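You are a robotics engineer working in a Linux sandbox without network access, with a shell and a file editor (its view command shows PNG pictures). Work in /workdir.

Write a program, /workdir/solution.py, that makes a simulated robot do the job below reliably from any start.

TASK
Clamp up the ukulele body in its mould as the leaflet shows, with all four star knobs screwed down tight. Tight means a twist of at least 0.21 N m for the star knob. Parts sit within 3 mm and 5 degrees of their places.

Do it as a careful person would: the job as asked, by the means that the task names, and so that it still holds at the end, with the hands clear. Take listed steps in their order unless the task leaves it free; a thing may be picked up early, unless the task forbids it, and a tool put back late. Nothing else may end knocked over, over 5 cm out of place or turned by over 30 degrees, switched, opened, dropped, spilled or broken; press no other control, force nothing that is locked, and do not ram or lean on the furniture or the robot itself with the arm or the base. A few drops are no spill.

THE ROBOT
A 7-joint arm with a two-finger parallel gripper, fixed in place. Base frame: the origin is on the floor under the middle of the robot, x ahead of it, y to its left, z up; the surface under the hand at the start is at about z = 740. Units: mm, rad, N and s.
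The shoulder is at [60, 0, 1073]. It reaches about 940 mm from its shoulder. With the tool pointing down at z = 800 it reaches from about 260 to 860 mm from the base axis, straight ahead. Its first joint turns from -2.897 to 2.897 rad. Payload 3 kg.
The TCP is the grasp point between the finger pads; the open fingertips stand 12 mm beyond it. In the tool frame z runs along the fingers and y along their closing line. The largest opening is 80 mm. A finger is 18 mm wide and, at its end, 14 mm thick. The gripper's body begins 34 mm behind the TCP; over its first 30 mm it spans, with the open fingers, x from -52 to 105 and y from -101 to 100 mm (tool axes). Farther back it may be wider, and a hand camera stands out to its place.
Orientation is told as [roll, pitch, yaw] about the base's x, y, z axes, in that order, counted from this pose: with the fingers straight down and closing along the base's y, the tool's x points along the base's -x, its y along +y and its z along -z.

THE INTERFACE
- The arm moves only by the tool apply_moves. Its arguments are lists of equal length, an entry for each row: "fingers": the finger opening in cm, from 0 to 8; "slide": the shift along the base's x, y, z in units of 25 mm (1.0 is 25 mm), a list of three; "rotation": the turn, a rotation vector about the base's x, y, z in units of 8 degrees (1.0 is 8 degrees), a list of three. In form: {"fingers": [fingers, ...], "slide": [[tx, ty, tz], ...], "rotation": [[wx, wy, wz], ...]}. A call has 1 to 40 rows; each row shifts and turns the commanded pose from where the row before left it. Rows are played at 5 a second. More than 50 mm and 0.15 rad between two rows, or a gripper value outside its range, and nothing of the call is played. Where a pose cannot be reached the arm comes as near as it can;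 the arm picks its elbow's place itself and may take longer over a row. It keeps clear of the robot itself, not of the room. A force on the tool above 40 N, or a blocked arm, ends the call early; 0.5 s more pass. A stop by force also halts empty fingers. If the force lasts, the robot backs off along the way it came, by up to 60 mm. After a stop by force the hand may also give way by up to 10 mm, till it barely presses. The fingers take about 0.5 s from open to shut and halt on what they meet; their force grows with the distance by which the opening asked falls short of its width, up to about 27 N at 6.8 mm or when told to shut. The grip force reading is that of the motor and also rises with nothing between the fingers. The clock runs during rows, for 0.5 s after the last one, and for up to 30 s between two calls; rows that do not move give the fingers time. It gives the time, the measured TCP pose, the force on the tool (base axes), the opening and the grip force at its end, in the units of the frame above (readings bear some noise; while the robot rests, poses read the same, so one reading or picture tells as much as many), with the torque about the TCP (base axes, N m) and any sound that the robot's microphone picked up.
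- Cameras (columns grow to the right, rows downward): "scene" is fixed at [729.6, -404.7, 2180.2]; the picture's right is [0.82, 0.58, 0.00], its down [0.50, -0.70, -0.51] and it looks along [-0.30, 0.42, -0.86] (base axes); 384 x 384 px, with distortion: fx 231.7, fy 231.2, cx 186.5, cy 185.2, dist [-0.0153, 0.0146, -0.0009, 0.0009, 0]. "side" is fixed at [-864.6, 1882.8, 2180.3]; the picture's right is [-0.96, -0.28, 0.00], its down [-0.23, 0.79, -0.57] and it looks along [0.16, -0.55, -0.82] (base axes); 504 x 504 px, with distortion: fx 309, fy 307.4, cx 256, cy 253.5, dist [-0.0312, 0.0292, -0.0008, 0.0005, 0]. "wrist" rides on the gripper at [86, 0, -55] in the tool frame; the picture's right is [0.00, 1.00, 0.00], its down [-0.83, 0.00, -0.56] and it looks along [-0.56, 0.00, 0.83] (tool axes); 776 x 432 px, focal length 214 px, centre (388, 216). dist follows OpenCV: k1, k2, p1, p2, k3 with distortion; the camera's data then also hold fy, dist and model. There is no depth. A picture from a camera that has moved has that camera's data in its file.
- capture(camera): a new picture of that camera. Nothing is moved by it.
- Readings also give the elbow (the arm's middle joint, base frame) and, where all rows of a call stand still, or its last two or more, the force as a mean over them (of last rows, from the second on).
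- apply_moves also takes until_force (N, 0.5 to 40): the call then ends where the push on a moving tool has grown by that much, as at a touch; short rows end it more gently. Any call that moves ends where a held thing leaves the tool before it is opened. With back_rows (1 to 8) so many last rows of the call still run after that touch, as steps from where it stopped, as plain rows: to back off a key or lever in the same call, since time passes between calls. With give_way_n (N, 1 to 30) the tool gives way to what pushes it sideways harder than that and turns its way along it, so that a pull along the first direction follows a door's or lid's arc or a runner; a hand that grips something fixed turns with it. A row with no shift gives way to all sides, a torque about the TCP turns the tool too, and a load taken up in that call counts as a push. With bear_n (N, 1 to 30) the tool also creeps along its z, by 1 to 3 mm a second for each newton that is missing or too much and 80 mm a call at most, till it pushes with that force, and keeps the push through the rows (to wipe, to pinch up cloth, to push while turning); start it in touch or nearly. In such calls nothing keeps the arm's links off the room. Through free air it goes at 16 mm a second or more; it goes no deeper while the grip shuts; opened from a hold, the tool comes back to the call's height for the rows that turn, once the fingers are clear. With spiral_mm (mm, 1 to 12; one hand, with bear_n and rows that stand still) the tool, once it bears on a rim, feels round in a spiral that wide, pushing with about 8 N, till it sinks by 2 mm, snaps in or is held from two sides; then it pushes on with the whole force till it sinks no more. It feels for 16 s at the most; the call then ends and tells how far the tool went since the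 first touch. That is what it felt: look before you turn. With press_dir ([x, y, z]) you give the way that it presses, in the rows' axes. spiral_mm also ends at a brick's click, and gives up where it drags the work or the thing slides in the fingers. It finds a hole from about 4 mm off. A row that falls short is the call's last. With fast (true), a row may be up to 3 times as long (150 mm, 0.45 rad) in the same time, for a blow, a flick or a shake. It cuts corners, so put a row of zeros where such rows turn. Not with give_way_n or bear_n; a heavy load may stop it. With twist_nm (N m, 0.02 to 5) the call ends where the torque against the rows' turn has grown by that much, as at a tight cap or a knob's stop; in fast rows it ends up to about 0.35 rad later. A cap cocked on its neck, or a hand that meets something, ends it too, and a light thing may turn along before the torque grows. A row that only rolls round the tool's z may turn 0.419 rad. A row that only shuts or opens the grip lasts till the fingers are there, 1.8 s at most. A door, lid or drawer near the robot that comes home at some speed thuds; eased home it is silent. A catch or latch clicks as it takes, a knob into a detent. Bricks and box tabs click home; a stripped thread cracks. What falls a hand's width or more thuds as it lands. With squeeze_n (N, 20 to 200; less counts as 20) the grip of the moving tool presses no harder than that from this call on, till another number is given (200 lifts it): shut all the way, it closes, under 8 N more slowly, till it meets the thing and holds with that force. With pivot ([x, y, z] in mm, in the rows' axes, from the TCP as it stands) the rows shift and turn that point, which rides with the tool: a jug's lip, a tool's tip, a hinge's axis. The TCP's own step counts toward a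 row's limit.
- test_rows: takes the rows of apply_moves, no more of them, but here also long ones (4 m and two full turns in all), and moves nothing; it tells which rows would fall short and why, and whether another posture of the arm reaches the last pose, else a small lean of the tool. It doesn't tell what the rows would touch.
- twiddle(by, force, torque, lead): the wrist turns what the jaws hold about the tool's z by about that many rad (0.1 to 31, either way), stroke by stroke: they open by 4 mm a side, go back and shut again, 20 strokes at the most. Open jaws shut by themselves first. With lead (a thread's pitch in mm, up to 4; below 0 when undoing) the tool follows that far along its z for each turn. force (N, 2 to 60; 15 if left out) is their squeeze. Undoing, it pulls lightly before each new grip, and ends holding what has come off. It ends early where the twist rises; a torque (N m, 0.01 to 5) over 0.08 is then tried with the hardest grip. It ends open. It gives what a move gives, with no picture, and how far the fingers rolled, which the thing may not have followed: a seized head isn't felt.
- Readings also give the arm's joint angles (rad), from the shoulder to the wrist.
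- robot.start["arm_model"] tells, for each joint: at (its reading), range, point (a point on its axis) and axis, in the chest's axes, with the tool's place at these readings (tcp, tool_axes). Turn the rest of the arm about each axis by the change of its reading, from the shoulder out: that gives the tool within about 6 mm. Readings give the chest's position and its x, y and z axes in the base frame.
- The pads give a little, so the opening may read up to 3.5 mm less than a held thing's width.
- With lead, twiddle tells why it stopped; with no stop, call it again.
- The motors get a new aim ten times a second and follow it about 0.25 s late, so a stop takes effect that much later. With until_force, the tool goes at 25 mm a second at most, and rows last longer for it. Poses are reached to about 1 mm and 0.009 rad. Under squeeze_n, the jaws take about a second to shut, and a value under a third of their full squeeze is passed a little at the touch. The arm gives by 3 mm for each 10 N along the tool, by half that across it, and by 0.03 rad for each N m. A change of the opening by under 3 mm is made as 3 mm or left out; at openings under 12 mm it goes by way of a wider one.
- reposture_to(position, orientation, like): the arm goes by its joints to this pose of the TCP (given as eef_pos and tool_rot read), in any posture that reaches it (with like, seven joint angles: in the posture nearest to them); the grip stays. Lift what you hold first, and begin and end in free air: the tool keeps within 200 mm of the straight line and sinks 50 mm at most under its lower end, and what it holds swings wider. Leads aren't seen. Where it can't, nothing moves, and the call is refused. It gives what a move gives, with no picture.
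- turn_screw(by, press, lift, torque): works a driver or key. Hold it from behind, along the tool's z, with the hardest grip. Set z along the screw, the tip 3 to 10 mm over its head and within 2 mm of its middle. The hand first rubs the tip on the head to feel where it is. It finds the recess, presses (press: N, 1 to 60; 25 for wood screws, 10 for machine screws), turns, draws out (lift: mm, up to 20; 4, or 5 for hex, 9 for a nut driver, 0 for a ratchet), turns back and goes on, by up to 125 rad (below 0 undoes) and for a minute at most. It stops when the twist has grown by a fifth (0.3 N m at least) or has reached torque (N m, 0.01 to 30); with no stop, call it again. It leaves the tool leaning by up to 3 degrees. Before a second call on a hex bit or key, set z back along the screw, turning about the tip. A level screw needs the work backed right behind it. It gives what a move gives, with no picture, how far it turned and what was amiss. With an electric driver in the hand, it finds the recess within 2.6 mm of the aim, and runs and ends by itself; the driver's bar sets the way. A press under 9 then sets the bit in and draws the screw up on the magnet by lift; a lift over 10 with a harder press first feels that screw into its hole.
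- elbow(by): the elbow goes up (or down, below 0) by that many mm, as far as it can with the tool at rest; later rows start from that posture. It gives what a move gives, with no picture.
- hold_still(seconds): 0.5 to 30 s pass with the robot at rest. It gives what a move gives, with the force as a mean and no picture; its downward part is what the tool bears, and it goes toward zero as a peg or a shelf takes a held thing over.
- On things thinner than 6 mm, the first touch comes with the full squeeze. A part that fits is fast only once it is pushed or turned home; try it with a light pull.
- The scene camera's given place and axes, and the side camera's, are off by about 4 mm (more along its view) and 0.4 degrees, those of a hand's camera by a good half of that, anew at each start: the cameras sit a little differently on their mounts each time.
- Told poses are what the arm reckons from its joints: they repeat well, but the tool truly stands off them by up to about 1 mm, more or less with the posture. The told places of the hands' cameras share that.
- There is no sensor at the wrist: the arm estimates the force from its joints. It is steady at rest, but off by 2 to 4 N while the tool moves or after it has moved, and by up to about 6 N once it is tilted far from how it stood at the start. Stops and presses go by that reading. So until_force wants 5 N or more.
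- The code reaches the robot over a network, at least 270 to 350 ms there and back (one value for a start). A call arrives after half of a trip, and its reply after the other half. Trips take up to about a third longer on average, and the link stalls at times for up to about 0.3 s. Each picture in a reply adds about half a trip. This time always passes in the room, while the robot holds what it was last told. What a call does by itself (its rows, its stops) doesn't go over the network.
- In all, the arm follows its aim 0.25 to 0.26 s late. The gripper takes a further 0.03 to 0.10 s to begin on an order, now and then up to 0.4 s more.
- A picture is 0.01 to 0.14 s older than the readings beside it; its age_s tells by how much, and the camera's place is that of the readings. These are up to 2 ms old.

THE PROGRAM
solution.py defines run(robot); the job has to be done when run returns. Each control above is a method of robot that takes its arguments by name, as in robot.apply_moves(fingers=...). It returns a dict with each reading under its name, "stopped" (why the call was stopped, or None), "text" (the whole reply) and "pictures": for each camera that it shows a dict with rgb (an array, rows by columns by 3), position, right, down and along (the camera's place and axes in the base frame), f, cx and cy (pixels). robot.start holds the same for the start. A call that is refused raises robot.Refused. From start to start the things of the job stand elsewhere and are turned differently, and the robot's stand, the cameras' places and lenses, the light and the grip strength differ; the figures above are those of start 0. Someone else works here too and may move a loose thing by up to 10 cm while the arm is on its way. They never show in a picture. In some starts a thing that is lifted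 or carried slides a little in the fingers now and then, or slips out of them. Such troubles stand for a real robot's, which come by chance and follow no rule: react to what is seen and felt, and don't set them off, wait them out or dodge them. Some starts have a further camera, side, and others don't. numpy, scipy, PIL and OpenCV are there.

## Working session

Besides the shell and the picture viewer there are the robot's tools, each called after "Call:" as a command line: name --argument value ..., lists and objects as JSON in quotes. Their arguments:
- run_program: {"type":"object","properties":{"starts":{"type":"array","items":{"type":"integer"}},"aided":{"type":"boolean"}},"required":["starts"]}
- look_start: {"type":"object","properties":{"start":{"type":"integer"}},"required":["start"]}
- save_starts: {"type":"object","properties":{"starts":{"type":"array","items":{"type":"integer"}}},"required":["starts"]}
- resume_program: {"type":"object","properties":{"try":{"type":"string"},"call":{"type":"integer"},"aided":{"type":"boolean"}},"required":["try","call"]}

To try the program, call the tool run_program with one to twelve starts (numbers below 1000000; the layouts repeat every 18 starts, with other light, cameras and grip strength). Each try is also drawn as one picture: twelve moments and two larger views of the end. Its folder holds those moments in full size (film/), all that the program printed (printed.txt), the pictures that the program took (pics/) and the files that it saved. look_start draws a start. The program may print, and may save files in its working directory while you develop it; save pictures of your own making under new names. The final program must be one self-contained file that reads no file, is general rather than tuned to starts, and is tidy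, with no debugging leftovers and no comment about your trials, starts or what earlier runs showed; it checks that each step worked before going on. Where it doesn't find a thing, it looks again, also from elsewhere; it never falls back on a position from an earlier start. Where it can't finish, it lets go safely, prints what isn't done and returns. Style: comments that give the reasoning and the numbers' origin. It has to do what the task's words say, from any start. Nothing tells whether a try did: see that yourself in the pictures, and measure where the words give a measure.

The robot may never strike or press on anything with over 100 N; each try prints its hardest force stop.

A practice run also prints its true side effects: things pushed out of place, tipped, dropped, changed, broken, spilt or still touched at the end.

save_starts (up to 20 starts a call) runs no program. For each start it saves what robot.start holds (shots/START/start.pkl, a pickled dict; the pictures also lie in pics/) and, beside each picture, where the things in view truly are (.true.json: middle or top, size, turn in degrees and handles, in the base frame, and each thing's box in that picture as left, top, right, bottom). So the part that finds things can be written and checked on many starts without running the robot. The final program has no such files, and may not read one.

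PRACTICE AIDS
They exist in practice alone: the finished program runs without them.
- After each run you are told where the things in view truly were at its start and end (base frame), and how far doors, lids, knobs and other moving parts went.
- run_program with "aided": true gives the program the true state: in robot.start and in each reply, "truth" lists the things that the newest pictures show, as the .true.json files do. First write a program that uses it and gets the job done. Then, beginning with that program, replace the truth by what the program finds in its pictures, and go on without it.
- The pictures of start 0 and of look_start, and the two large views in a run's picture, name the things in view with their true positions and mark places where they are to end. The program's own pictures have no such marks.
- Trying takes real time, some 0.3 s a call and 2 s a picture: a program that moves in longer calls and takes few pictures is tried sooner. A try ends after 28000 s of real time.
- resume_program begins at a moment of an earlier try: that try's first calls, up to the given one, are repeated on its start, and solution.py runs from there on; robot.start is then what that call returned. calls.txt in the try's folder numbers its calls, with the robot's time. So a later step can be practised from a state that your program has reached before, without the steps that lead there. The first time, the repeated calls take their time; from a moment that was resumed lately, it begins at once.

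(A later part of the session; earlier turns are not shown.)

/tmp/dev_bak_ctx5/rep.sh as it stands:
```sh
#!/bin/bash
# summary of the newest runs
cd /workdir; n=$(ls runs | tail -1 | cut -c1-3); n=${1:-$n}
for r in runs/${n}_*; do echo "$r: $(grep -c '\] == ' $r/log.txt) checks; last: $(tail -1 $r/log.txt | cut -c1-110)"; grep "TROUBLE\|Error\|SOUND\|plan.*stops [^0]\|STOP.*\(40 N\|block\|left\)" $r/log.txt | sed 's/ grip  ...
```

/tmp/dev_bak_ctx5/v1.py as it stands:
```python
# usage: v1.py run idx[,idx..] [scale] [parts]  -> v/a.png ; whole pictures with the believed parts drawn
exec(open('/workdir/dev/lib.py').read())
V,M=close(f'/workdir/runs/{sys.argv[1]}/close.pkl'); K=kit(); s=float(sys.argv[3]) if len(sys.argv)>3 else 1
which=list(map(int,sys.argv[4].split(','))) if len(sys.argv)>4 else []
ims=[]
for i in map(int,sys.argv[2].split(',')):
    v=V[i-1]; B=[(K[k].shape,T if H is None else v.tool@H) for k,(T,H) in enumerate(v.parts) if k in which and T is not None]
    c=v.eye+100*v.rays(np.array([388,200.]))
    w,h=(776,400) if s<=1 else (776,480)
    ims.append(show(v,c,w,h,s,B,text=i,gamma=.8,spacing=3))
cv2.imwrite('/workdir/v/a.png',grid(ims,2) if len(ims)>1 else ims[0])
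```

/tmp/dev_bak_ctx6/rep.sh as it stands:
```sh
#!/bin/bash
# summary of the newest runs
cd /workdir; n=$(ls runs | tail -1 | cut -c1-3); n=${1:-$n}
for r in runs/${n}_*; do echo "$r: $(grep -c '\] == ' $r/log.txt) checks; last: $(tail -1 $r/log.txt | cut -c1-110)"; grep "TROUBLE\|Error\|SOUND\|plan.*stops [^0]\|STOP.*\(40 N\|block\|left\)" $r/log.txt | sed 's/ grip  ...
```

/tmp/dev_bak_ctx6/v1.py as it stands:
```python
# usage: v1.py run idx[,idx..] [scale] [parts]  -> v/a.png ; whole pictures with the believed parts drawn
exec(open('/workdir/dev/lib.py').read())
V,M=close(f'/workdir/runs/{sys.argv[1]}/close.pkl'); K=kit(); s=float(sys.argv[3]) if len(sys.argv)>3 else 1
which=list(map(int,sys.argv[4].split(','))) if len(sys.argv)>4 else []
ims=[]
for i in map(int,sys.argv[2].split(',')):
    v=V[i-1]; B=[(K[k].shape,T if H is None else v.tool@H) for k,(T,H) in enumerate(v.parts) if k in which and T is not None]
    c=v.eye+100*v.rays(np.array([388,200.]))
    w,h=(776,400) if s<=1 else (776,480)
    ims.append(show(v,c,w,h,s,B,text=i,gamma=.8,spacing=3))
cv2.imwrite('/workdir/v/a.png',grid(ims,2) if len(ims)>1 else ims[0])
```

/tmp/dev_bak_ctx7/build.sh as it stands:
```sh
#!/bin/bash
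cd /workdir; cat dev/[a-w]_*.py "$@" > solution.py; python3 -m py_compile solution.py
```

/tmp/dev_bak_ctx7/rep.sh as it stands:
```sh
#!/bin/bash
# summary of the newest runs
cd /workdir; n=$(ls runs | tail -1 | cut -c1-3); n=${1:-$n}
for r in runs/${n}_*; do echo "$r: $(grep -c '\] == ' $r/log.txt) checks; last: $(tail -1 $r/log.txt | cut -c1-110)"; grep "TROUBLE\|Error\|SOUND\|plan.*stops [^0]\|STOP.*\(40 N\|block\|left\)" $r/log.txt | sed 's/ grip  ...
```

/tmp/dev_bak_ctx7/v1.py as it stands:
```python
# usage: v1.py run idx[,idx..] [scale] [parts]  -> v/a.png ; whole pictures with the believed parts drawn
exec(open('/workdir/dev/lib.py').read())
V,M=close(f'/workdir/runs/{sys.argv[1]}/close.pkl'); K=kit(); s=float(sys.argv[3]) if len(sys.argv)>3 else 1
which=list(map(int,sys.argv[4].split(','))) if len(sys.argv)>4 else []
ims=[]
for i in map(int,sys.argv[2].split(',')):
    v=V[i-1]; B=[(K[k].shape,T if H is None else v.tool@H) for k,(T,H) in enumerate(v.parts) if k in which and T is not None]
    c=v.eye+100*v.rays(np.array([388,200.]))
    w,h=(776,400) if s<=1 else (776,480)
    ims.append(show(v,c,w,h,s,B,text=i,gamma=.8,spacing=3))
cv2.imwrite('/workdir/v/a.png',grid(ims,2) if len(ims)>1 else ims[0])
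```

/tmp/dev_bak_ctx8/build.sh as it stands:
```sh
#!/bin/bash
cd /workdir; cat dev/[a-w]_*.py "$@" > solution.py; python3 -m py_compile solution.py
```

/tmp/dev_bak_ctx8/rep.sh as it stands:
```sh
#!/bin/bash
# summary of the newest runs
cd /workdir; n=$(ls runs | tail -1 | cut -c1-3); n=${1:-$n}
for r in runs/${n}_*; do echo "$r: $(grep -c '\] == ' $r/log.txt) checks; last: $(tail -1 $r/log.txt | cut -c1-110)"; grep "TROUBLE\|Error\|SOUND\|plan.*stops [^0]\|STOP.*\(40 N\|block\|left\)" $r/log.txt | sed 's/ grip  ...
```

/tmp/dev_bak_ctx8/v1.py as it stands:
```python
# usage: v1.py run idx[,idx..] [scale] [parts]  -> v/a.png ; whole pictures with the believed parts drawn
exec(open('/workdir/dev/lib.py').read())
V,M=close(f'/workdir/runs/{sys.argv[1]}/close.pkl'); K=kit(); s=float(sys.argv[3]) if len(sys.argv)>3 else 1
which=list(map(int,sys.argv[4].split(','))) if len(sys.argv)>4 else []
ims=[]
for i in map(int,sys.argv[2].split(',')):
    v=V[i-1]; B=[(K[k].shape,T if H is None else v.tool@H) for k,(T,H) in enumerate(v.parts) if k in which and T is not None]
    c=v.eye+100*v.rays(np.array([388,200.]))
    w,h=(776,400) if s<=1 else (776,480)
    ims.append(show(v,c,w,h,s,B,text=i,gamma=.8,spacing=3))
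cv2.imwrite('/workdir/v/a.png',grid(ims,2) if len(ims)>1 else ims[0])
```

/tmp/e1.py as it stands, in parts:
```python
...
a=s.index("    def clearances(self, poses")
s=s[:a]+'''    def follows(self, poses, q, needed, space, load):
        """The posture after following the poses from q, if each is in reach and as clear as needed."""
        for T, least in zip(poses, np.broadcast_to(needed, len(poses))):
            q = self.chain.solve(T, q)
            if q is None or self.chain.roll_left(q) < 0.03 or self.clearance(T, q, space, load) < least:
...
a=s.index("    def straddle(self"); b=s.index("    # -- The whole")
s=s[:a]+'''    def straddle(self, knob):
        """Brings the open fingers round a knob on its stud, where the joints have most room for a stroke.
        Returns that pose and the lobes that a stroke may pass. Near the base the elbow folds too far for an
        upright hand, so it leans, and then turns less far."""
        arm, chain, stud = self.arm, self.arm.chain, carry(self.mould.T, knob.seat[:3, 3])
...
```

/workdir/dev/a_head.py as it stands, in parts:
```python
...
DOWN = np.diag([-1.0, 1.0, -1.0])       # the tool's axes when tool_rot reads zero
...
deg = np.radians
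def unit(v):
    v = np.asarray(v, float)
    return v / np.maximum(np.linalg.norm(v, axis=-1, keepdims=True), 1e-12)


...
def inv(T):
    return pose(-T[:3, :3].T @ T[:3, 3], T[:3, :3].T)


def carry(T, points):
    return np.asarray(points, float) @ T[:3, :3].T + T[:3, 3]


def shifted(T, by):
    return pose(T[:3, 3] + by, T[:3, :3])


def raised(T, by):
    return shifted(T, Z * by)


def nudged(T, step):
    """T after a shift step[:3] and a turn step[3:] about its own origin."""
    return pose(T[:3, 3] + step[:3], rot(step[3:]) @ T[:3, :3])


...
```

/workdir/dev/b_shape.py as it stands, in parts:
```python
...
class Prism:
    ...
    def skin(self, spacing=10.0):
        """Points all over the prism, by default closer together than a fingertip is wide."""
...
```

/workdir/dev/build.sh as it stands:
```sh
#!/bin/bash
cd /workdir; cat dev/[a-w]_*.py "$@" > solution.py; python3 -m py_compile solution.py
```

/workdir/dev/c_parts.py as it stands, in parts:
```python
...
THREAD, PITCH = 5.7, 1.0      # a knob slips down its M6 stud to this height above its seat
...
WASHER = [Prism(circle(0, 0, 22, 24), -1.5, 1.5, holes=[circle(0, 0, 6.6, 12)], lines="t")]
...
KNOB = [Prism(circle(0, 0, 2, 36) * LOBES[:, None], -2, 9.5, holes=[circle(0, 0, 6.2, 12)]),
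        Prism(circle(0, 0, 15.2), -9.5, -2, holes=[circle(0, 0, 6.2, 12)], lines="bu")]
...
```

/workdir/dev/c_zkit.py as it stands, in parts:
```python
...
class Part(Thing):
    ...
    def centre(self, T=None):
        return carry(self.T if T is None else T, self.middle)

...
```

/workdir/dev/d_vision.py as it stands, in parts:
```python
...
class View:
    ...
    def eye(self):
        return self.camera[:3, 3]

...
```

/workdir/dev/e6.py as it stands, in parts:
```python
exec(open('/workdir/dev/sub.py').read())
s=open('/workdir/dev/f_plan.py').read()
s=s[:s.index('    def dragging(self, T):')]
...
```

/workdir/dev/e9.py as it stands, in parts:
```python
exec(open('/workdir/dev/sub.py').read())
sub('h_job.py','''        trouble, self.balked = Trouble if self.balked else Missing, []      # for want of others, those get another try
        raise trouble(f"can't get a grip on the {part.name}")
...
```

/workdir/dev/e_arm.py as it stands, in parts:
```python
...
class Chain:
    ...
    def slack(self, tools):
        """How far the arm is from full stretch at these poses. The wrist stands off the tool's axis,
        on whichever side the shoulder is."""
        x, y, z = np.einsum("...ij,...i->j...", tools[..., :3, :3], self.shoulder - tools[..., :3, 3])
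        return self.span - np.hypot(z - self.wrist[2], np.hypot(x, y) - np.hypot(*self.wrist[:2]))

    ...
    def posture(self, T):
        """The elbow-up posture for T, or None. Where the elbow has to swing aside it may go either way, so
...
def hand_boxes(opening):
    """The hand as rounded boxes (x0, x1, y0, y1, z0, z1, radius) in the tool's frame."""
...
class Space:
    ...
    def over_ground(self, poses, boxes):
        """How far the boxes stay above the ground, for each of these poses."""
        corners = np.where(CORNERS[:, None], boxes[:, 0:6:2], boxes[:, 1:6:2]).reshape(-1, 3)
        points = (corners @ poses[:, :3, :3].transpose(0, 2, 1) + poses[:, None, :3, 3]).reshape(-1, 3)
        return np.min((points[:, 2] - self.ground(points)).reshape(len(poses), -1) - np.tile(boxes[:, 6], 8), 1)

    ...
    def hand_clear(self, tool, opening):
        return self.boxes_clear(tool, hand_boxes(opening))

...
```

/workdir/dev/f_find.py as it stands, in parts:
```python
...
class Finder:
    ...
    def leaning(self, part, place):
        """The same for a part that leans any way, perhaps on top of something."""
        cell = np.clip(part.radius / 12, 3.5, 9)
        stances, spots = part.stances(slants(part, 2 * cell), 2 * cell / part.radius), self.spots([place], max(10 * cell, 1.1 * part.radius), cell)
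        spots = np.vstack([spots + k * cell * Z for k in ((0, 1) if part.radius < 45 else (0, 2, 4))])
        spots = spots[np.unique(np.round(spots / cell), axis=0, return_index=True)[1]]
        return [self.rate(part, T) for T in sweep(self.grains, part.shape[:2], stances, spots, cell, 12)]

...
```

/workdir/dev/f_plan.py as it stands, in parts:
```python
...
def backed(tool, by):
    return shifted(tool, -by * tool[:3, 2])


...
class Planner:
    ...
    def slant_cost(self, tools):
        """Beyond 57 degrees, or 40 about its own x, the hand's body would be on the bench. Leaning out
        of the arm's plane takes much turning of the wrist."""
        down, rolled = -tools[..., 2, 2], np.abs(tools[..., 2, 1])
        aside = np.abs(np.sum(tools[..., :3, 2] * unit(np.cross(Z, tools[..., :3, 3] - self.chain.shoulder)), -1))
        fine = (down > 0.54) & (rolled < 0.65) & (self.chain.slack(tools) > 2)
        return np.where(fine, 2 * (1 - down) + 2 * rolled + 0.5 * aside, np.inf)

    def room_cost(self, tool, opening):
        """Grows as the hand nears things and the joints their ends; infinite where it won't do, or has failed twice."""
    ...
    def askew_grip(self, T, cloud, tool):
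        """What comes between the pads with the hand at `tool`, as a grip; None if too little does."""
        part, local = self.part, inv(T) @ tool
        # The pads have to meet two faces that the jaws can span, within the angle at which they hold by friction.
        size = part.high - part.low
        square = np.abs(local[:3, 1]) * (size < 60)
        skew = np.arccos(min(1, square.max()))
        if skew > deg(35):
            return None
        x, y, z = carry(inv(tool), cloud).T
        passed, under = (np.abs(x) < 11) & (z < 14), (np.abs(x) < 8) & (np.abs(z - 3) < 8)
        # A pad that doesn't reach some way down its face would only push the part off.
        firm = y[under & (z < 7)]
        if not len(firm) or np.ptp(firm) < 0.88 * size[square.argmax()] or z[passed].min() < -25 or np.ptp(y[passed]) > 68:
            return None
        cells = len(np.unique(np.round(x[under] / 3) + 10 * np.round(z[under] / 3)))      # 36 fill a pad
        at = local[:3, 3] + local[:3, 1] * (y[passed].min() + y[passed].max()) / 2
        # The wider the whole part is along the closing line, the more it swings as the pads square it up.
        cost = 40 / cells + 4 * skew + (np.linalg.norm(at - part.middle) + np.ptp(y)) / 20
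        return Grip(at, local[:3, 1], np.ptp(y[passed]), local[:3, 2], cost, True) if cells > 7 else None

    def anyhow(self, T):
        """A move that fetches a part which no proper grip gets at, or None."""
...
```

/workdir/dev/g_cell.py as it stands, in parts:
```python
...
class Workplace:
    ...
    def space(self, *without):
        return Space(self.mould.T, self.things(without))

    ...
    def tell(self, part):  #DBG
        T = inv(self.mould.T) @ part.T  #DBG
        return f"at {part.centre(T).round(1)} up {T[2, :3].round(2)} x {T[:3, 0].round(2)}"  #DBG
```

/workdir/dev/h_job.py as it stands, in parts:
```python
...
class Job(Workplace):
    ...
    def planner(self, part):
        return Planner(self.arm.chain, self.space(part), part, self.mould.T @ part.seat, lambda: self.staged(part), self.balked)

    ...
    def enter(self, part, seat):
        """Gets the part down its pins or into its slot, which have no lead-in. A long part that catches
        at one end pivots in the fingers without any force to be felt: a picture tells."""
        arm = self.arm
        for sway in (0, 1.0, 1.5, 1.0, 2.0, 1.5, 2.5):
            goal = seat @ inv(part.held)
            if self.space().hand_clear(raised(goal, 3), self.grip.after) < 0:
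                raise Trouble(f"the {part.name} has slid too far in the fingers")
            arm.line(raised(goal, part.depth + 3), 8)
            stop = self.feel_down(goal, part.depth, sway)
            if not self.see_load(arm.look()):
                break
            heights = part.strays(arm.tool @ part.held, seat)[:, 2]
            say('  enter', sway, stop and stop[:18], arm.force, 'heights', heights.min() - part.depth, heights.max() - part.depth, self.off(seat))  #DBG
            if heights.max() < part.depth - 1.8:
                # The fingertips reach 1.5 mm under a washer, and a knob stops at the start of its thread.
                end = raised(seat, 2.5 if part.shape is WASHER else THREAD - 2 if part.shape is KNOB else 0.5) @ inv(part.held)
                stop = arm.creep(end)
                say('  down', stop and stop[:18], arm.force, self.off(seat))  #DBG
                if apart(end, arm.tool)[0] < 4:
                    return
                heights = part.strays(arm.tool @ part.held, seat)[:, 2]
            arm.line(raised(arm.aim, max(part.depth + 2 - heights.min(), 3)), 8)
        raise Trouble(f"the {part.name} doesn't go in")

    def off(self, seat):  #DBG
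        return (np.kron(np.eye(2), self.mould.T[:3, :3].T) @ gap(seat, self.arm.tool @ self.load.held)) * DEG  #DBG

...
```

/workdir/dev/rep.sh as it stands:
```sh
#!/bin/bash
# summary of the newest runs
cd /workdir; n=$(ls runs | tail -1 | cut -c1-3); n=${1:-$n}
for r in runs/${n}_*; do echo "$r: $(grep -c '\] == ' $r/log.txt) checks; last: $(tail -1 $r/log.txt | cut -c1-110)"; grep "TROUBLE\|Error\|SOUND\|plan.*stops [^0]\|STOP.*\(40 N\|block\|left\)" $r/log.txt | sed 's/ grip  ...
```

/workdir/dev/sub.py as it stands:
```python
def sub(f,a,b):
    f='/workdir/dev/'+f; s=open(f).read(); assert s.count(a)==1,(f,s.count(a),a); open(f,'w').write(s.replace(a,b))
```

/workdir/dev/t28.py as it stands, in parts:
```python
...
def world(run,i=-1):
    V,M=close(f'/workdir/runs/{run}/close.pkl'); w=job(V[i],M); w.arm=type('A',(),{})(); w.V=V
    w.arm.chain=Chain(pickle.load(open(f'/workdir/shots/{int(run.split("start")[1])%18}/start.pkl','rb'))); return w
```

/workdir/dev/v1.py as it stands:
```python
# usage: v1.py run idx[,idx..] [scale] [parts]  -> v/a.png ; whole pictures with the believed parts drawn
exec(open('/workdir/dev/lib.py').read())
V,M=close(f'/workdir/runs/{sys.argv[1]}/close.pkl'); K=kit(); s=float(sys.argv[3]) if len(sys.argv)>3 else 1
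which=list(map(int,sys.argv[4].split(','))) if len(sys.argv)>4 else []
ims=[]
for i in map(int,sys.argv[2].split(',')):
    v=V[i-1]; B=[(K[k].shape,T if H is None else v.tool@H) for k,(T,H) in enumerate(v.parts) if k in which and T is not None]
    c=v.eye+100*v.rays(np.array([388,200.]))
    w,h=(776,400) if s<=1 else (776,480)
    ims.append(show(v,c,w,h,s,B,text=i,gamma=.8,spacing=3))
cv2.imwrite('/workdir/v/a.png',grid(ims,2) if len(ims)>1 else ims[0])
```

```bash
cd /workdir; dev/rep.sh 034 14; for s in 57 37 38; do echo == $s; grep -B4 -A3 "passed its limit" runs/034_start$s/log.txt | cut -c1-100,170-270 | head -12; done
```

```text
runs/034_start37: 19 checks; last: [131 c846 1509s]   knob [ 1.99 -0.8  -0.01  0.06  0.1  78.66] 0.86
[28 c108 401s] plan tail block stops 2 cost 10.53 tilt [36. 36.]
[31 c124 438s] plan tail block stops 1 cost 6.46 tilt [54. 36.]
[98 c534 989s] plan star knob stops 1 cost 7.81 tilt [36.    0.87]
[110 c634 1141s]    STOP apply_moves stopped in row 2: the force on the tool passed its limit at 40 N (the readings are from after the stop)
runs/034_start38: 19 checks; last: [134 c861 1453s]   knob [  2.32  -0.49   0.48  -0.48  -0.53 133.5 ] 0.91
[32 c127 375s] plan waist spreader stops anyhow cost 9.11 tilt [38.42 38.42]
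[35 c143 396s] plan waist spreader stops 2 cost 10.99 tilt [45. 45.]
[38 c159 419s] plan waist spreader stops 1 cost 5.55 tilt [45. 45.]
[83 c383 664s] TROUBLE the washer has slid too far in the fingers 20.0 [103.27 -73.66 856.2 ] 0]
[115 c663 1109s]    STOP apply_moves stopped in row 2: the force on the tool passed its limit at 40 N (the readings are from after the stop)
runs/034_start40: 19 checks; last: [159 c941 1584s]   knob [  1.24  -0.75   0.48  -1.16  -0.16 154.17] 0.83
[68 c304 596s] TROUBLE the washer has slid too far in the fingers 20.0 [102.6   55.48 865.6 ] 6, 1.923, 0.155, 0.717, 0.024] | elbow: [280.0
[97 c478 853s] TROUBLE the star knob isn't where it was 34.8 [128.22 458.38 802.7 ] 1, 0.946, 0.522, 0.963, 1.56] | elbow: [332.1, 174.9, 11
[114 c639 1131s] TROUBLE can't get a grip on the star knob 40.0 [103.86 -74.72 883.6 ]
[117 c648 1142s] TROUBLE can't get a grip on the star knob 80.0 [174.81 427.56 848.6 ] 5, 1.124, 0.07, 0.675, 0.731] | elbow: [293.0, 214.0,
[120 c657 1153s] TROUBLE can't get a grip on the star knob 80.0 [176.9  404.56 848.5 ] , 1.281, 0.134, 0.524, 0.323] | elbow: [298.0, 196.0,
[125 c672 1172s] TROUBLE can't get a grip on the star knob 80.0 [203.3  400.86 863.5 ] , 0.461, 0.138, 1.196, 0.201] | elbow: [340.1, 168.0,
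[128 c683 1183s] TROUBLE can't get a grip on the star knob 80.0 [173.31 426.46 848.2 ] , 1.136, 0.028, 0.672, 0.757] | elbow: [293.1, 211.9,
[131 c692 1194s] plan star knob stops anyhow cost 11.13 tilt [39.85 39.85]
[134 c710 1211s] plan star knob stops 1 cost 6.44 tilt [ 8.13 45.  ]
runs/034_start41: 19 checks; last: [136 c862 1501s]   knob [  1.76  -0.86   1.    -0.    -0.36 176.97] 0.79
[22 c78 318s] TROUBLE can't make out how the bent side is held 1.6 [-66.88  10.48 870.  ] , 2.824, -0.038, 0.414, -2.082] | elbow: [96.9, 35
[32 c128 438s] plan tail block stops 2 cost 10.54 tilt [0. 0.]
[35 c146 471s] plan tail block stops 1 cost 6.87 tilt [54. 36.]
[102 c557 988s] TROUBLE the star knob isn't where it was 34.7 [ 95.83 438.03 820.4 ]  1.588, -0.154, 0.784, -1.73] | elbow: [107.1, 275.9, 1
[111 c631 1112s] plan star knob stops 1 cost 8.38 tilt [36.    0.87]
runs/034_start54: 19 checks; last: [154 c1069 1985s]   knob [ -0.05  -0.85   0.26   0.24  -0.61 -78.56] 0.83
[24 c89 391s] plan neck block stops 2 cost 9.33 tilt [0. 0.]
[27 c105 419s] plan neck block stops 1 cost 6.25 tilt [54. 36.]
[34 c140 501s] plan tail block stops 2 cost 10.7 tilt [0. 0.]
[37 c158 530s] plan tail block stops 1 cost 7.0 tilt [54. 36.]
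[44 c193 569s] plan waist spreader stops 2 cost 12.27 tilt [36. 54.]
[47 c211 589s] plan waist spreader stops 1 cost 5.81 tilt [45. 45.]
[108 c606 1129s] plan star knob stops 1 cost 7.01 tilt [18.02 36.  ]
[117 c687 1271s] plan star knob stops 2 cost 13.61 tilt [36.    0.87]
[120 c703 1286s] plan star knob stops 1 cost 9.7 tilt [17.13 36.  ]
runs/034_start57: 19 checks; last: [129 c981 1855s]   knob [ -0.31  -1.9    0.39  -0.52   0.02 119.6 ] 0.89
[28 c108 361s] plan tail block stops 1 cost 11.41 tilt [36. 54.]
[95 c539 1028s]    STOP apply_moves stopped in row 1: the force on the tool passed its limit at 40 N (the readings are from after the stop);
[103 c627 1192s] plan star knob stops 1 cost 10.59 tilt [17.13 36.  ]
== 57
[94 c523 999s]     stroke None [-0.07 -0.13  0.12] [-4.7  0.8  1.6] 25.9 [0.11 2.79 0.17]
[94 c527 1011s]     stroke None [ 0.3  -0.22  0.14] [-5.6 -2.4  2.4] 26.0 [0.12 2.79 0.17]
[95 c532 1015s]   knob [-1.49 -1.03  2.37 -0.24 -0.58  3.47] 0.9
[95 c536 1024s]     stroke None [ 0.25 -0.27  0.23] [-8.8  1.6  5.5] 26.0 [0.13 2.8  0.16]
[95 c539 1028s]    STOP apply_moves stopped in row 1: the force on the tool passed its limit at 40 Ne measured one [323.7, 124.7, 853.4] [0.1, -0.6, 0.7]
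[95 c540 1035s]     stroke None [ 0.24 -0.2   0.11] [-7.2 -1.9  5. ] 25.9 [0.14 2.79 0.17]
[96 c545 1039s]   knob [-1.83 -1.08  1.95 -0.36 -0.5   3.84] 0.92
[96 c545 1040s] plan star knob stops 0 cost 1.81 grip [0. 0. 8.] [0. 1. 0.] tilt [0. 0.]
== 37
[109 c629 1132s]   held [ 0.26  0.58 -0.68] [ 0.32  0.11 -0.69] 0.82 25.5
[109 c629 1132s]   mould [-0.1   0.   -0.32] [ 0.04 -0.07 -0.02] 0.95
[110 c633 1138s]   held [ 0.1   0.12 -0.12] [0.12 0.18 0.62] 0.82 25.5
[110 c633 1138s]   enter 0 None [ 1.5 -0.9 -0.2] heights -3.55 -3.38 [ 0.45 -0.7   8.63 -0.21 -0.18 
[110 c634 1141s]    STOP apply_moves stopped in row 2: the force on the tool passed its limit at 40 he measured one [303.6, 226.6, 860.8] [3.0, -0.7, 0.2]
[110 c634 1141s]   down stopped in row 2:  [ 3.  -0.7  0.2] [-0.47 -0.62  6.13 -0.13 -0.16 -0.39]
[111 c638 1143s]   refit star knob [-0.1  -0.09  0.38  0.01 -0.   -0.3 ] 0.94
[111 c638 1143s]   refit star knob [ 0.04 -0.09  1.    0.08 -0.17 -0.01] 0.95
== 38
[114 c658 1097s]   held [0.71 0.12 0.88] [-0.57 -0.62  0.17] 0.79 25.8
[114 c658 1097s]   mould [ 0.6  -0.4   0.39] [ 0.16 -0.18  0.14] 0.93
[115 c662 1103s]   held [-0.18 -0.05  0.14] [-0.02 -0.23 -0.27] 0.81 25.8
[115 c662 1103s]   enter 0 None [0.5 0.6 1.1] heights -3.83 -3.57 [ 0.03 -0.09  8.4   0.32 -0.21  0.
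[115 c663 1109s]    STOP apply_moves stopped in row 2: the force on the tool passed its limit at 40 he measured one [410.3, 191.2, 858.3] [0.6, -0.4, 2.1]
[115 c663 1109s]   down stopped in row 2:  [ 0.6 -0.4  2.1] [-0.35 -0.01  5.9  -0.08 -0.5  -0.07]
[116 c667 1112s]   refit star knob [-0.17  0.01  0.01  0.   -0.01 -0.88] 0.89
[116 c667 1112s]   refit star knob [ 0.17  0.25 -0.19 -0.27 -0.55 -1.16] 0.88
```

```bash
cd /workdir; grep -n "" runs/034_start40/log.txt | sed -n '/\[114 c639/,/\[137 /p' | grep -v "review\|stroke" | cut -c1-150 | head -50; grep "found star" runs/034_start40/log.txt | cut -c1-130 | head -6; grep -B6 -A12 "can't make out" runs/034_start41/log.txt | cut -c1-150
```

```text
289:[114 c639 1130s]   knob [ 1.   -1.88  2.07 -0.31 -0.65 59.66] 0.81
290:[114 c639 1131s] TROUBLE can't get a grip on the star knob 40.0 [103.86 -74.72 883.6 ]  | joints allow a turn about the tool's z of: [4.887, -2.09
291:[114 c639 1131s] hunt star knob 0 [250.77 422.32 752.7 ]
292:[117 c648 1142s] guesses [('star', 0.89), ('star', 0.88), ('star', 0.52), ('star', 0.5), ('star', 0.47), ('star', 0.47), ('star', 0.46), ('star', 
293:[117 c648 1142s] found star knob 0.89 at [251.3 422.5 751.9] up [-0.   0.8  0.6] x [ 0.61  0.79 -0.  ]
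294:[117 c648 1142s] TROUBLE can't get a grip on the star knob 80.0 [174.81 427.56 848.6 ] 5, 1.124, 0.07, 0.675, 0.731] | elbow: [293.0, 214.0, 1155.
295:[117 c648 1142s] hunt star knob 0 [251.29 422.46 752.7 ]
296:[120 c657 1153s] guesses [('star', 0.83), ('star', 0.83), ('star', 0.44), ('star', 0.41), ('star', 0.41), ('star', 0.27), ('star', 0.17), ('star',
297:[120 c657 1153s] found star knob 0.83 at [251.1 422.5 751.9] up [-0.   0.8  0.6] x [ 0.61  0.79 -0.  ]
298:[120 c657 1153s] TROUBLE can't get a grip on the star knob 80.0 [176.9  404.56 848.5 ] , 1.281, 0.134, 0.524, 0.323] | elbow: [298.0, 196.0, 1179.
299:[120 c657 1153s] hunt star knob 0 [251.15 422.51 752.7 ]
300:[123 c666 1163s] guesses [('star', 0.78), ('star', 0.78), ('star', 0.47), ('star', 0.44), ('star', 0.43), ('star', 0.4), ('star', 0.3), ('star', 0
301:[123 c666 1166s] closer look [251.15 417.51 752.  ]
302:[125 c672 1171s] guesses [('star', 0.84), ('star', 0.52), ('star', 0.44), ('star', 0.37)]
303:[125 c672 1171s] found star knob 0.84 at [250.  421.6 751.9] up [-0.   0.8  0.6] x [ 0.62  0.79 -0.  ]
304:[125 c672 1172s] TROUBLE can't get a grip on the star knob 80.0 [203.3  400.86 863.5 ] , 0.461, 0.138, 1.196, 0.201] | elbow: [340.1, 168.0, 1064.
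305:[125 c672 1172s] hunt star knob 0 [249.95 421.61 752.7 ]
306:[125 c672 1172s]   hop [ 0.58  1.35 -0.17  0.46  0.14  1.2   0.2 ] [ 0.41  1.02  0.12  1.12  0.    0.73 -0.37] 17.03
307:[125 c674 1173s]   hopped [-0.   -0.    0.01  0.   -0.   -0.    0.  ] [-0.18 -0.63 -0.24  0.07  0.08  0.05]
308:[128 c683 1182s] guesses [('star', 0.86), ('star', 0.86), ('star', 0.54), ('star', 0.51), ('star', 0.48), ('star', 0.47), ('star', 0.47), ('star',
309:[128 c683 1182s] found star knob 0.86 at [251.  422.4 751.9] up [-0.   0.8  0.6] x [ 0.6  0.8 -0. ]
310:[128 c683 1183s] TROUBLE can't get a grip on the star knob 80.0 [173.31 426.46 848.2 ] , 1.136, 0.028, 0.672, 0.757] | elbow: [293.1, 211.9, 1157.
311:[128 c683 1183s] hunt star knob 0 [251.02 422.36 752.7 ]
312:[131 c692 1194s] guesses [('star', 0.82), ('star', 0.81), ('star', 0.54), ('star', 0.48), ('star', 0.43), ('star', 0.21), ('star', 0.2), ('star', 
313:[131 c692 1194s] found star knob 0.82 at [251.2 422.4 751.9] up [-0.   0.8  0.6] x [ 0.6  0.8 -0. ]
314:[131 c692 1194s] plan star knob stops anyhow cost 11.13 grip [-5.46 10.63  6.48] [-0.83 -0.5   0.26] tilt [39.85 39.85]
315:[131 c692 1194s]   hop [ 0.72  0.98 -0.22  1.29  0.06  0.52  0.37] [ 0.62  1.07 -0.15  1.21 -0.48  0.23 -1.95] 5.2
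316:[131 c694 1197s]   hopped [-0.03  0.    0.04 -0.01 -0.06  0.01  0.03] [ 0.45 -0.22 -0.42 -0.14  0.14  0.14]
317:[132 c697 1198s]   refit star knob [-0.56 -0.02  0.97  0.02  0.01 -1.39] 0.85
318:[132 c700 1199s]   gripped 27.3 [-0.6  1.2  0.3] [-0.1  -0.07  0.43  0.36  0.09 -0.04]
319:[133 c706 1207s]   set down None [-0.5  1.   1. ] [ 0.82 -0.75  0.4  -0.22 -0.02 -0.09]
320:[134 c710 1210s]   refit star knob [ 0.81 -0.59  0.63  0.63  0.01  0.45] 0.87
321:[134 c710 1211s] plan star knob stops 1 cost 6.44 grip [ 0.   -2.12  5.87] [1. 0. 0.] tilt [ 8.13 45.  ]
322:[135 c713 1213s]   refit star knob [-0.1   1.21  1.7   0.04  0.01  0.21] 0.83
323:[135 c716 1216s]   gripped 29.6 [-0.9 -0.1 -0.2] [ 0.02  0.33  0.18 -0.1  -0.12 -0.16]
324:[136 c720 1221s]   held [0.31 0.1  0.91] [-0.19 -2.21 -0.1 ] 0.82 29.6
325:[136 c722 1223s]   set down None [-2.2  2.1  5. ] [ 0.26 -0.45  1.54 -0.24 -0.12  0.39]
326:[137 c726 1226s]   refit star knob [-0.3  -0.61  0.27  0.51  1.07  0.49] 0.85
[16 c48 228s] found star knob 0.92 at [-72.8 430.2 762.2] up [-0.  0.  1.] x [ 0.81  0.58 -0.  ]
[16 c48 228s] found star knob 0.9 at [122.4 479.2 749.5] up [-0.  0.  1.] x [ 0.69  0.73 -0.  ]
[16 c48 228s] found star knob 0.87 at [-124.7  403.3  762.2] up [-0.  0.  1.] x [ 0.88  0.47 -0.  ]
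[18 c54 270s] found star knob 0.82 at [251.  422.2 751.9] up [-0.   0.8  0.6] x [ 0.62  0.78 -0.  ]
[100 c489 864s] found star knob 0.94 at [ 69.9 488.4 749.5] up [-0.  0.  1.] x [ 0.69  0.72 -0.  ]
[117 c648 1142s] found star knob 0.89 at [251.3 422.5 751.9] up [-0.   0.8  0.6] x [ 0.61  0.79 -0.  ]
[20 c68 276s]   refit bent side [-0.2  -0.01 -1.4   0.39 -0.31 -0.16] 0.84
[20 c68 276s] == bent side 0.84 0.84 [-0.05  0.05 -0.13  0.1  -0.08 -0.07] [-0.02  0.07 -0.33  0.23 -0.26 -0.08]
[20 c68 295s] plan bent side stops 0 cost 2.14 grip [-63.8    9.69  26.5 ] [-0.82 -0.57 -0.  ] tilt [0. 0.]
[21 c71 299s]   refit bent side [-0.02 -0.09  0.9   0.08  0.08  0.  ] 0.92
[21 c74 302s]   gripped 1.8 [-0.7 -0.1 -0.4] [ 0.12  0.63  0.77  0.13  0.11 -0.14]
[22 c78 318s]   held [-1.63 -0.11 11.9 ] [-1.21 -7.85 -1.77] 0.38 1.6
[22 c78 318s] TROUBLE can't make out how the bent side is held 1.6 [-66.88  10.48 870.  ] , 2.824, -0.038, 0.414, -2.082] | elbow: [96.9, 35.9, 1394.9
[23 c82 339s]   held [ 1.2  -0.03  8.32] [-1.68 -8.32 -1.62] 0.81 1.6
[23 c84 342s]   set down None [0.6 1.8 0.1] [-0.1   0.51  0.84  0.01 -0.03 -0.11]
[24 c88 344s]   refit bent side [ 0.05  0.67  0.49 -0.   -0.13  0.01] 0.92
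[24 c88 345s] plan bent side stops 0 cost 2.2 grip [-63.8    9.69  26.5 ] [-0.82 -0.57 -0.  ] tilt [0. 0.]
[25 c91 347s]   refit bent side [ 0.06 -0.12  0.63 -0.07  0.03  0.07] 0.9
[25 c94 349s]   gripped 1.8 [0.4 0.1 0.9] [-0.3  -0.2  -0.07  0.06  0.13 -0.24]
[26 c98 358s]   held [ 0.13 -0.2  -0.28] [-0.03  0.03 -1.21] 0.79 1.8
[26 c98 358s]   mould [-0.13 -0.07  0.12] [-0.03  0.01 -0.02] 0.96
[27 c104 369s]   held [-0.24  0.27  0.2 ] [-0.06  0.42 -0.47] 0.78 1.8
[27 c104 369s]   enter 0 None [-0.2  0.9 -0.8] heights -4.74 -3.48 [-0.17  0.19 31.93 -0.19 -0.33  0.36]
[27 c105 373s]   down None [ 0.   1.3 -0.3] [-0.89  0.1   0.74  0.02  0.08  0.14]
[28 c109 376s]   refit bent side [ 0.08  0.23 -0.26 -0.08 -0.05  0.08] 0.83
```

```bash
cd /workdir; python3 dev/v1.py 034_start40 115,132 1 15,16,17,18; cp v/a.png v/b.png; python3 dev/v1.py 034_start41 22,23 1 0,1; python3 -c "
import cv2,numpy as np
cv2.imwrite('v/a.png',np.vstack([cv2.imread('v/b.png'),cv2.imread('v/a.png')]))"
```

```text
(no output)
```

View /workdir/v/a.png

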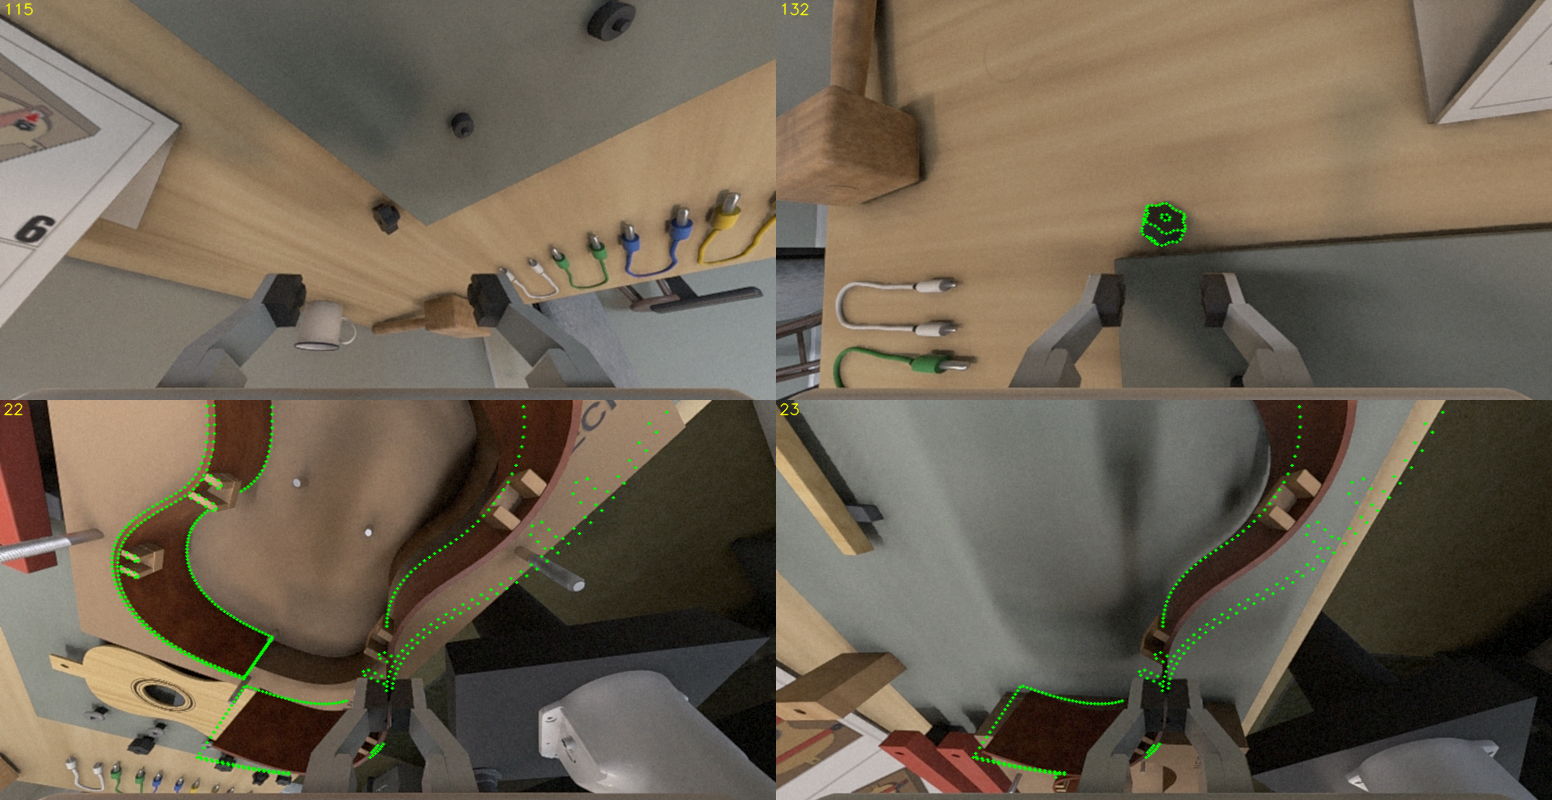

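```bash
cd /workdir; cat dev/t28.py | head -30; cat > dev/t55.py <<'P'
exec(open('/workdir/dev/t28.py').read().split('if __name__')[0].split('#MAIN')[0])
P
cat dev/t49.py | head -20
```

```text
# world of a run at a picture
exec(open('/workdir/dev/t27.py').read().split("if __name__")[0])
def world(run,i=-1):
    V,M=close(f'/workdir/runs/{run}/close.pkl'); w=job(V[i],M); w.arm=type('A',(),{})(); w.V=V
    w.arm.chain=Chain(pickle.load(open(f'/workdir/shots/{int(run.split("start")[1])%18}/start.pkl','rb'))); return w
exec(open('/workdir/dev/t28.py').read())
w=world('029_start13',35); p=w.parts[4]; w.parts[3].T=w.mould.T@w.parts[3].seat; w.parts[3].done=True
pl=w.planner(p); t=time.time()
for _ in range(3):
    m=pl.dragging(p.T); print(time.time()-t)
    if not m: break
    p.T=m.end; print(w.tell(p),pl.takeable(p.T))
    if pl.takeable(p.T): break
```

```bash
cd /workdir; cat > dev/t55.py <<'P'
exec(open('/workdir/dev/t28.py').read())
w=world('034_start40',131); p=w.parts[18]; print(w.tell(p),p.centre(),np.hypot(*(p.centre()-w.arm.chain.shoulder)[:2]))
pl=w.planner(p); T=p.T
cloud = carry(T, np.vstack([prism.skin(2.5) for prism in p.shape]))
for back in (0,6,12,20):
    tools=pl.leaning(p.centre()); tools[:, :3, 3] -= back * tools[:, :3, 2]
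    up=np.maximum(0, 2 - pl.space.over_ground(tools, hand_boxes(40))); tools[:,2,3]+=up
    sl=pl.chain.slack(tools); ok=pl.slant_cost(tools)<np.inf
    G=[pl.askew_grip(T,cloud,t) for t in tools[ok]]; G2=[g for g in G if g]
    rc=[pl.room_cost(T@g.T,g.before) for g in G2]
    print(back,len(tools),'slack max',sl.max().round(1),'slant ok',ok.sum(),'grips',len(G2),'room',np.sum(np.isfinite(rc)),'raise',np.percentile(up[ok],[0,50,100]) if ok.any() else 0)
    for g,c in zip(G2,rc):
        t=T@g.T; print('   ',round(g.cost,1),round(c,1),'tilt',np.degrees(np.arccos(-t[2,2])).round(),'slack',pl.chain.slack(t).round(1),'clear',round(pl.space.hand_clear(t,g.before),1),pl.chain.posture(t) is not None,pl.chain.posture(backed(t,50)) is not None, g.width.round(1))
P
python3 dev/t55.py | head -60
```

```text
at [251.2 422.4 751.9] up [-0.   0.8  0.6] x [ 0.6  0.8 -0. ] [829.84 442.76 751.9 ] 888.1734011750806
0 1764 slack max 15.2 slant ok 209 grips 1 room 0 raise [ 8.94 36.6  52.71]
    5.3 inf tilt 46.0 slack 3.4 clear 0.0 True True 26.0
6 1764 slack max 19.4 slant ok 256 grips 1 room 1 raise [ 3.92 31.39 49.01]
    5.8 4.3 tilt 40.0 slack 3.6 clear 1.0 True True 28.9
12 1764 slack max 23.5 slant ok 286 grips 0 room 0 raise [ 0.   26.65 45.31]
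20 1764 slack max 29.0 slant ok 362 grips 0 room 0 raise [ 0.   18.34 40.37]
```

```bash
cd /workdir; cat > dev/t56.py <<'P'
exec(open('/workdir/dev/t28.py').read())
for pic in (117,125,131):
    w=world('034_start40',pic); p=w.parts[18]
    if p.T is None: p.T=w.V[131].parts[18][0] if pic==131 else None
    print(pic,[None if v.parts[18][0] is None else p.centre(v.parts[18][0]).round(1) for v in w.V[112:132:3]]); break
w=world('034_start40',131); p=w.parts[18]
pl=w.planner(p); T=p.T
cloud = carry(T, np.vstack([prism.skin(2.5) for prism in p.shape]))
rng=np.random.default_rng(0); N=60000; c=p.centre(); bearing=np.arctan2(c[1],c[0]-60)
t0=time.time()
a=np.c_[rng.uniform(-36,36,N),rng.uniform(0,57,N),rng.uniform(0,360,N)]; off=rng.uniform([-8,-8,0],[8,8,20],(N,3))*[1,0,1]
R=(Rotation.from_rotvec(Z*bearing)*Rotation.from_rotvec(deg(np.c_[a[:,0],-a[:,1],0*a[:,0]]))*Rotation.from_rotvec(deg(a[:,2:])*Z)).as_matrix()@DOWN
tools=np.tile(np.eye(4),(N,1,1)); tools[:,:3,:3]=R; tools[:,:3,3]=c-np.einsum('nij,nj->ni',R,off)
up=np.maximum(0, 2 - pl.space.over_ground(tools, hand_boxes(40))); tools[:,2,3]+=up
ok=np.flatnonzero((pl.slant_cost(tools)<np.inf)&(up<25)); print(len(ok),time.time()-t0)
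G=[(k,pl.askew_grip(T,cloud,tools[k])) for k in ok]; G=[(k,g) for k,g in G if g]; print(len(G),time.time()-t0)
out=[]
for k,g in G:
    c_=pl.room_cost(T@g.T,g.before); t=T@g.T
    if c_<np.inf: out.append((g.cost+c_,g.cost,*a[k],off[k,0],off[k,2],up[k],pl.chain.slack(t),pl.space.hand_clear(t,g.before),g.width))
print(len(out),time.time()-t0); print(np.array(sorted(out))[:25].round(1))
P
python3 dev/t56.py
```

```text
117 [array([829.5, 442.7, 752.3]), None, None, None, None, None, None]
5705 0.7862415313720703
32 1.01694655418396
11 1.1444940567016602
[[  8.4   5.8 -24.4  40.7 142.7  -5.2  13.7   0.    4.3   2.9  29. ]
 [  8.8   5.5 -20.8  41.9 142.9   1.8   3.3  10.9   4.    1.6  29.1]
 [  8.9   5.7 -24.   41.5 143.1   5.7   3.5  14.6   5.    1.7  29.1]
 [  9.2   5.7 -14.5  38.2 139.8   7.2   1.1  17.1   5.2   1.3  29. ]
 [  9.3   6.   -1.7  49.7 188.4  -6.7   4.8   7.3   4.3   1.5  22.8]
 [  9.4   6.   -3.8  49.1 185.8  -8.    6.9   4.5   4.7   1.4  23.5]
 [  9.8   6.8 -27.6  45.4 148.   -3.7   7.6  10.1   5.7   2.   29. ]
 [  9.9   6.1 -24.4  41.7 132.4  -4.7   7.2   8.5   3.9   1.4  28.5]
 [ 10.    6.4 -23.2  43.  134.6  -5.4   7.1   8.5   5.1   1.4  28.7]
 [ 10.6   6.9 -27.2  44.1 136.4  -4.2   4.7  12.1   4.    1.5  28.8]
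 [ 10.8   7.3 -23.   47.1 142.1  -3.5   5.5  12.9   8.    1.5  29.2]]
```

```bash
cd /workdir; cat > dev/t56.py <<'P'
exec(open('/workdir/dev/t28.py').read())
import inspect,textwrap
w=world('034_start40',131); p=w.parts[18]; T0=p.T; src=open('/workdir/dev/f_plan.py').read()
rng=np.random.default_rng(0); N=60000
def count(T,pl,gm=2):
    c=p.centre(T); bearing=np.arctan2(c[1],c[0]-60); cloud = carry(T, np.vstack([prism.skin(2.5) for prism in p.shape]))
    a=np.c_[rng.uniform(-36,36,N),rng.uniform(0,57,N),rng.uniform(0,360,N)]; off=rng.uniform([-8,-8,0],[8,8,20],(N,3))*[1,0,1]
    R=(Rotation.from_rotvec(Z*bearing)*Rotation.from_rotvec(deg(np.c_[a[:,0],-a[:,1],0*a[:,0]]))*Rotation.from_rotvec(deg(a[:,2:])*Z)).as_matrix()@DOWN
    tools=np.tile(np.eye(4),(N,1,1)); tools[:,:3,:3]=R; tools[:,:3,3]=c-np.einsum('nij,nj->ni',R,off)
    up=np.maximum(0, gm - pl.space.over_ground(tools, hand_boxes(40))); tools[:,2,3]+=up
    ok=np.flatnonzero((pl.slant_cost(tools)<np.inf)&(up<25))
    G=[g for g in (pl.askew_grip(T,cloud,tools[k]) for k in ok) if g]
    return len(G),sum(pl.room_cost(T@g.T,g.before)<np.inf for g in G)
out=unit((p.centre()-[60,0,0])*[1,1,0])
for name,subs in dict(base=[],firm9=[('z < 7','z < 9')],ptp8=[('0.88 *','0.8 *')],skew45=[('deg(35)','deg(45)')],cells=[('cells > 7','cells > 5')],slack=[('slack(tools) > 2','slack(tools) > 0.5')],
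   both=[('z < 7','z < 9'),('0.88 *','0.8 *')]).items():
    s=src
    for a,b in subs: assert a in s; s=s.replace(a,b)
    exec(s,globals()); pl=w.planner(p)
    print(name,[count(shifted(T0,d*out),pl) for d in (-3,0,1.5,3)])
P
python3 dev/t56.py | sed 's/np.int64//g'
```

```text
base [(49, (18)), (19, (5)), (22, (9)), (16, (4))]
firm9 [(79, (32)), (50, (19)), (43, (20)), (43, (8))]
ptp8 [(65, (20)), (56, (21)), (38, (8)), (34, (6))]
skew45 [(225, (100)), (203, (98)), (147, (60)), (147, (61))]
cells [(41, (15)), (31, (8)), (26, (6)), (21, (7))]
slack [(55, (26)), (35, (15)), (33, (12)), (31, (5))]
both [(121, (37)), (94, (20)), (81, (21)), (69, (25))]
```

```bash
cd /workdir; cat > /tmp/e.py <<'P'
exec(open('dev/sub.py').read())
sub('f_plan.py','square = np.abs(local[:3, 1]) * (size < 60)','square = np.abs(local[:3, 1] @ part.twins[:, :3, :3]).max(0) * (size < 60)')
sub('h_job.py','''                # The fingertips reach 1.5 mm under a washer, and a knob stops at the start of its thread.
                end = raised(seat, 2.5 if part.shape is WASHER else THREAD - 2 if part.shape is KNOB else 0.5) @ inv(part.held)''',
'''                # The fingertips reach 1.5 mm under a washer, and a knob is let go just short of its thread.
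                end = raised(seat, 2.5 if part.shape is WASHER else THREAD + 1 if part.shape is KNOB else 0.5) @ inv(part.held)''')
P
python3 /tmp/e.py; cat > dev/t56.py <<'P'
exec(open('/workdir/dev/t28.py').read())
w=world('034_start40',131); p=w.parts[18]; T0=p.T
out=unit((p.centre()-[60,0,0])*[1,1,0]); rng=np.random.default_rng(0)
for d in (-3,-1,0,0,0,1,1,2,2,3,5,8,12):
    T=nudged(T0,np.r_[d*out+rng.normal(size=3)*[.5,.5,0],0,0,rng.normal()*.03]); p.T=T; t=time.time(); m=w.planner(p).anyhow(T)
    print(d,m and (round(m.cost,1),m.grip.T[:3,3].round(1),m.grip.T[:3,1].round(2),m.grip.width.round(1),w.arm.chain.slack(T@m.grip.T).round(1)),round(time.time()-t,1))
P
python3 dev/t56.py | sed 's/np.float64//g; s/array//g'; grep -h "^.*down " runs/034_*/log.txt | grep -v "set down" | awk '{print $0}' | grep "  [5-7]\.[0-9]* " | cut -c1-110 | head -14
```

```text
-3 ((8.4), ([-4.7,  8.4,  4.6]), ([-0.77, -0.49,  0.42]), (29.4), (5.0)) 1.3
-1 ((8.4), ([-4.7,  8.5,  4.5]), ([-0.78, -0.48,  0.4 ]), (29.2), (3.2)) 1.2
0 ((8.4), ([-7.1, 10.2,  2.3]), ([-0.76, -0.49,  0.42]), (29.2), (5.9)) 1.1
0 ((8.5), ([-4.8,  8.3,  4.7]), ([-0.75, -0.5 ,  0.44]), (29.5), (3.2)) 1.0
0 ((8.3), ([-7. , 10.3,  2.2]), ([-0.78, -0.47,  0.4 ]), (29.2), (5.6)) 1.3
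1 ((8.5), ([-7. , 10.3,  2.3]), ([-0.77, -0.48,  0.42]), (29.2), (4.1)) 1.1
1 ((8.6), ([-7.2, 10.1,  2.4]), ([-0.75, -0.5 ,  0.44]), (29.1), (3.9)) 0.7
2 ((8.5), ([-7.1, 10.2,  2.3]), ([-0.76, -0.49,  0.43]), (29.2), (3.5)) 0.6
2 ((8.5), ([-7. , 10.3,  2.3]), ([-0.77, -0.48,  0.42]), (29.2), (3.3)) 0.7
3 ((8.4), ([-7.1,  9.9,  2.3]), ([-0.71, -0.44,  0.55]), (28.8), (2.7)) 0.7
5 ((9.6), ([-5. , 10.4,  6. ]), ([-0.68, -0.49,  0.54]), (28.7), (3.3)) 0.3
8 ((9.6), ([-8.2, 12.4,  3.4]), ([-0.7 , -0.48,  0.52]), (28.9), (4.3)) 0.3
12 None 0.2
[88 c407 769s]   down stopped in row 2:  [0.9 0.7 2.1] [-0.55 -0.28  7.43  0.06 -0.16 -0.02]
[95 c484 905s]   down stopped in row 2:  [ 1.6  0.4 -1.1] [-0.54 -0.2   5.83 -0.22  0.2  -0.04]
[104 c565 1016s]   down None [ 0.5 -1.   3.8] [ 0.15 -0.49  5.69 -0.07 -0.33 -0.07]
[110 c634 1141s]   down stopped in row 2:  [ 3.  -0.7  0.2] [-0.47 -0.62  6.13 -0.13 -0.16 -0.39]
[96 c448 735s]   down stopped in row 2:  [-0.4 -0.8  1.3] [-0.4   0.07  5.89  0.25 -0.09 -0.01]
[102 c519 848s]   down stopped in row 2:  [0.2 0.  2.2] [-0.08 -0.24  6.01  0.03  0.23 -0.02]
[109 c594 980s]   down stopped in row 2:  [ 0.6 -0.3  2.3] [-0.07 -0.89  6.4  -0.08 -0.54 -0.67]
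[115 c663 1109s]   down stopped in row 2:  [ 0.6 -0.4  2.1] [-0.35 -0.01  5.9  -0.08 -0.5  -0.07]
[93 c420 748s]   down stopped in row 2:  [-0.8  0.5  1.2] [ 0.04  0.82  5.32  0.43 -0.43 -0.16]
[103 c504 883s]   down stopped in row 2:  [-2.6  0.4  0.6] [ 0.05  0.46  5.12  0.08 -0.04  0.23]
[111 c585 1030s]   down stopped in row 2:  [-0.3  0.6 -0.8] [-0.34 -0.38  6.65 -0.43 -0.32 -0.23]
[140 c743 1244s]   down stopped in row 2:  [-1.2  1.4  1.4] [-0.14  0.03  5.42 -0.22 -0.06 -0.47]
[91 c424 772s]   down stopped in row 2:  [-1.   0.3  0.8] [-0.05 -0.11  5.71 -0.36 -0.34 -0.18]
[97 c491 878s]   down stopped in row 3:  [-0.6  1.6  1.4] [-0.45 -0.57  5.12 -0.07 -0.34 -0.57]
```

```bash
cd /workdir; dev/build.sh dev/x4.py
```

```text
(no output)
```

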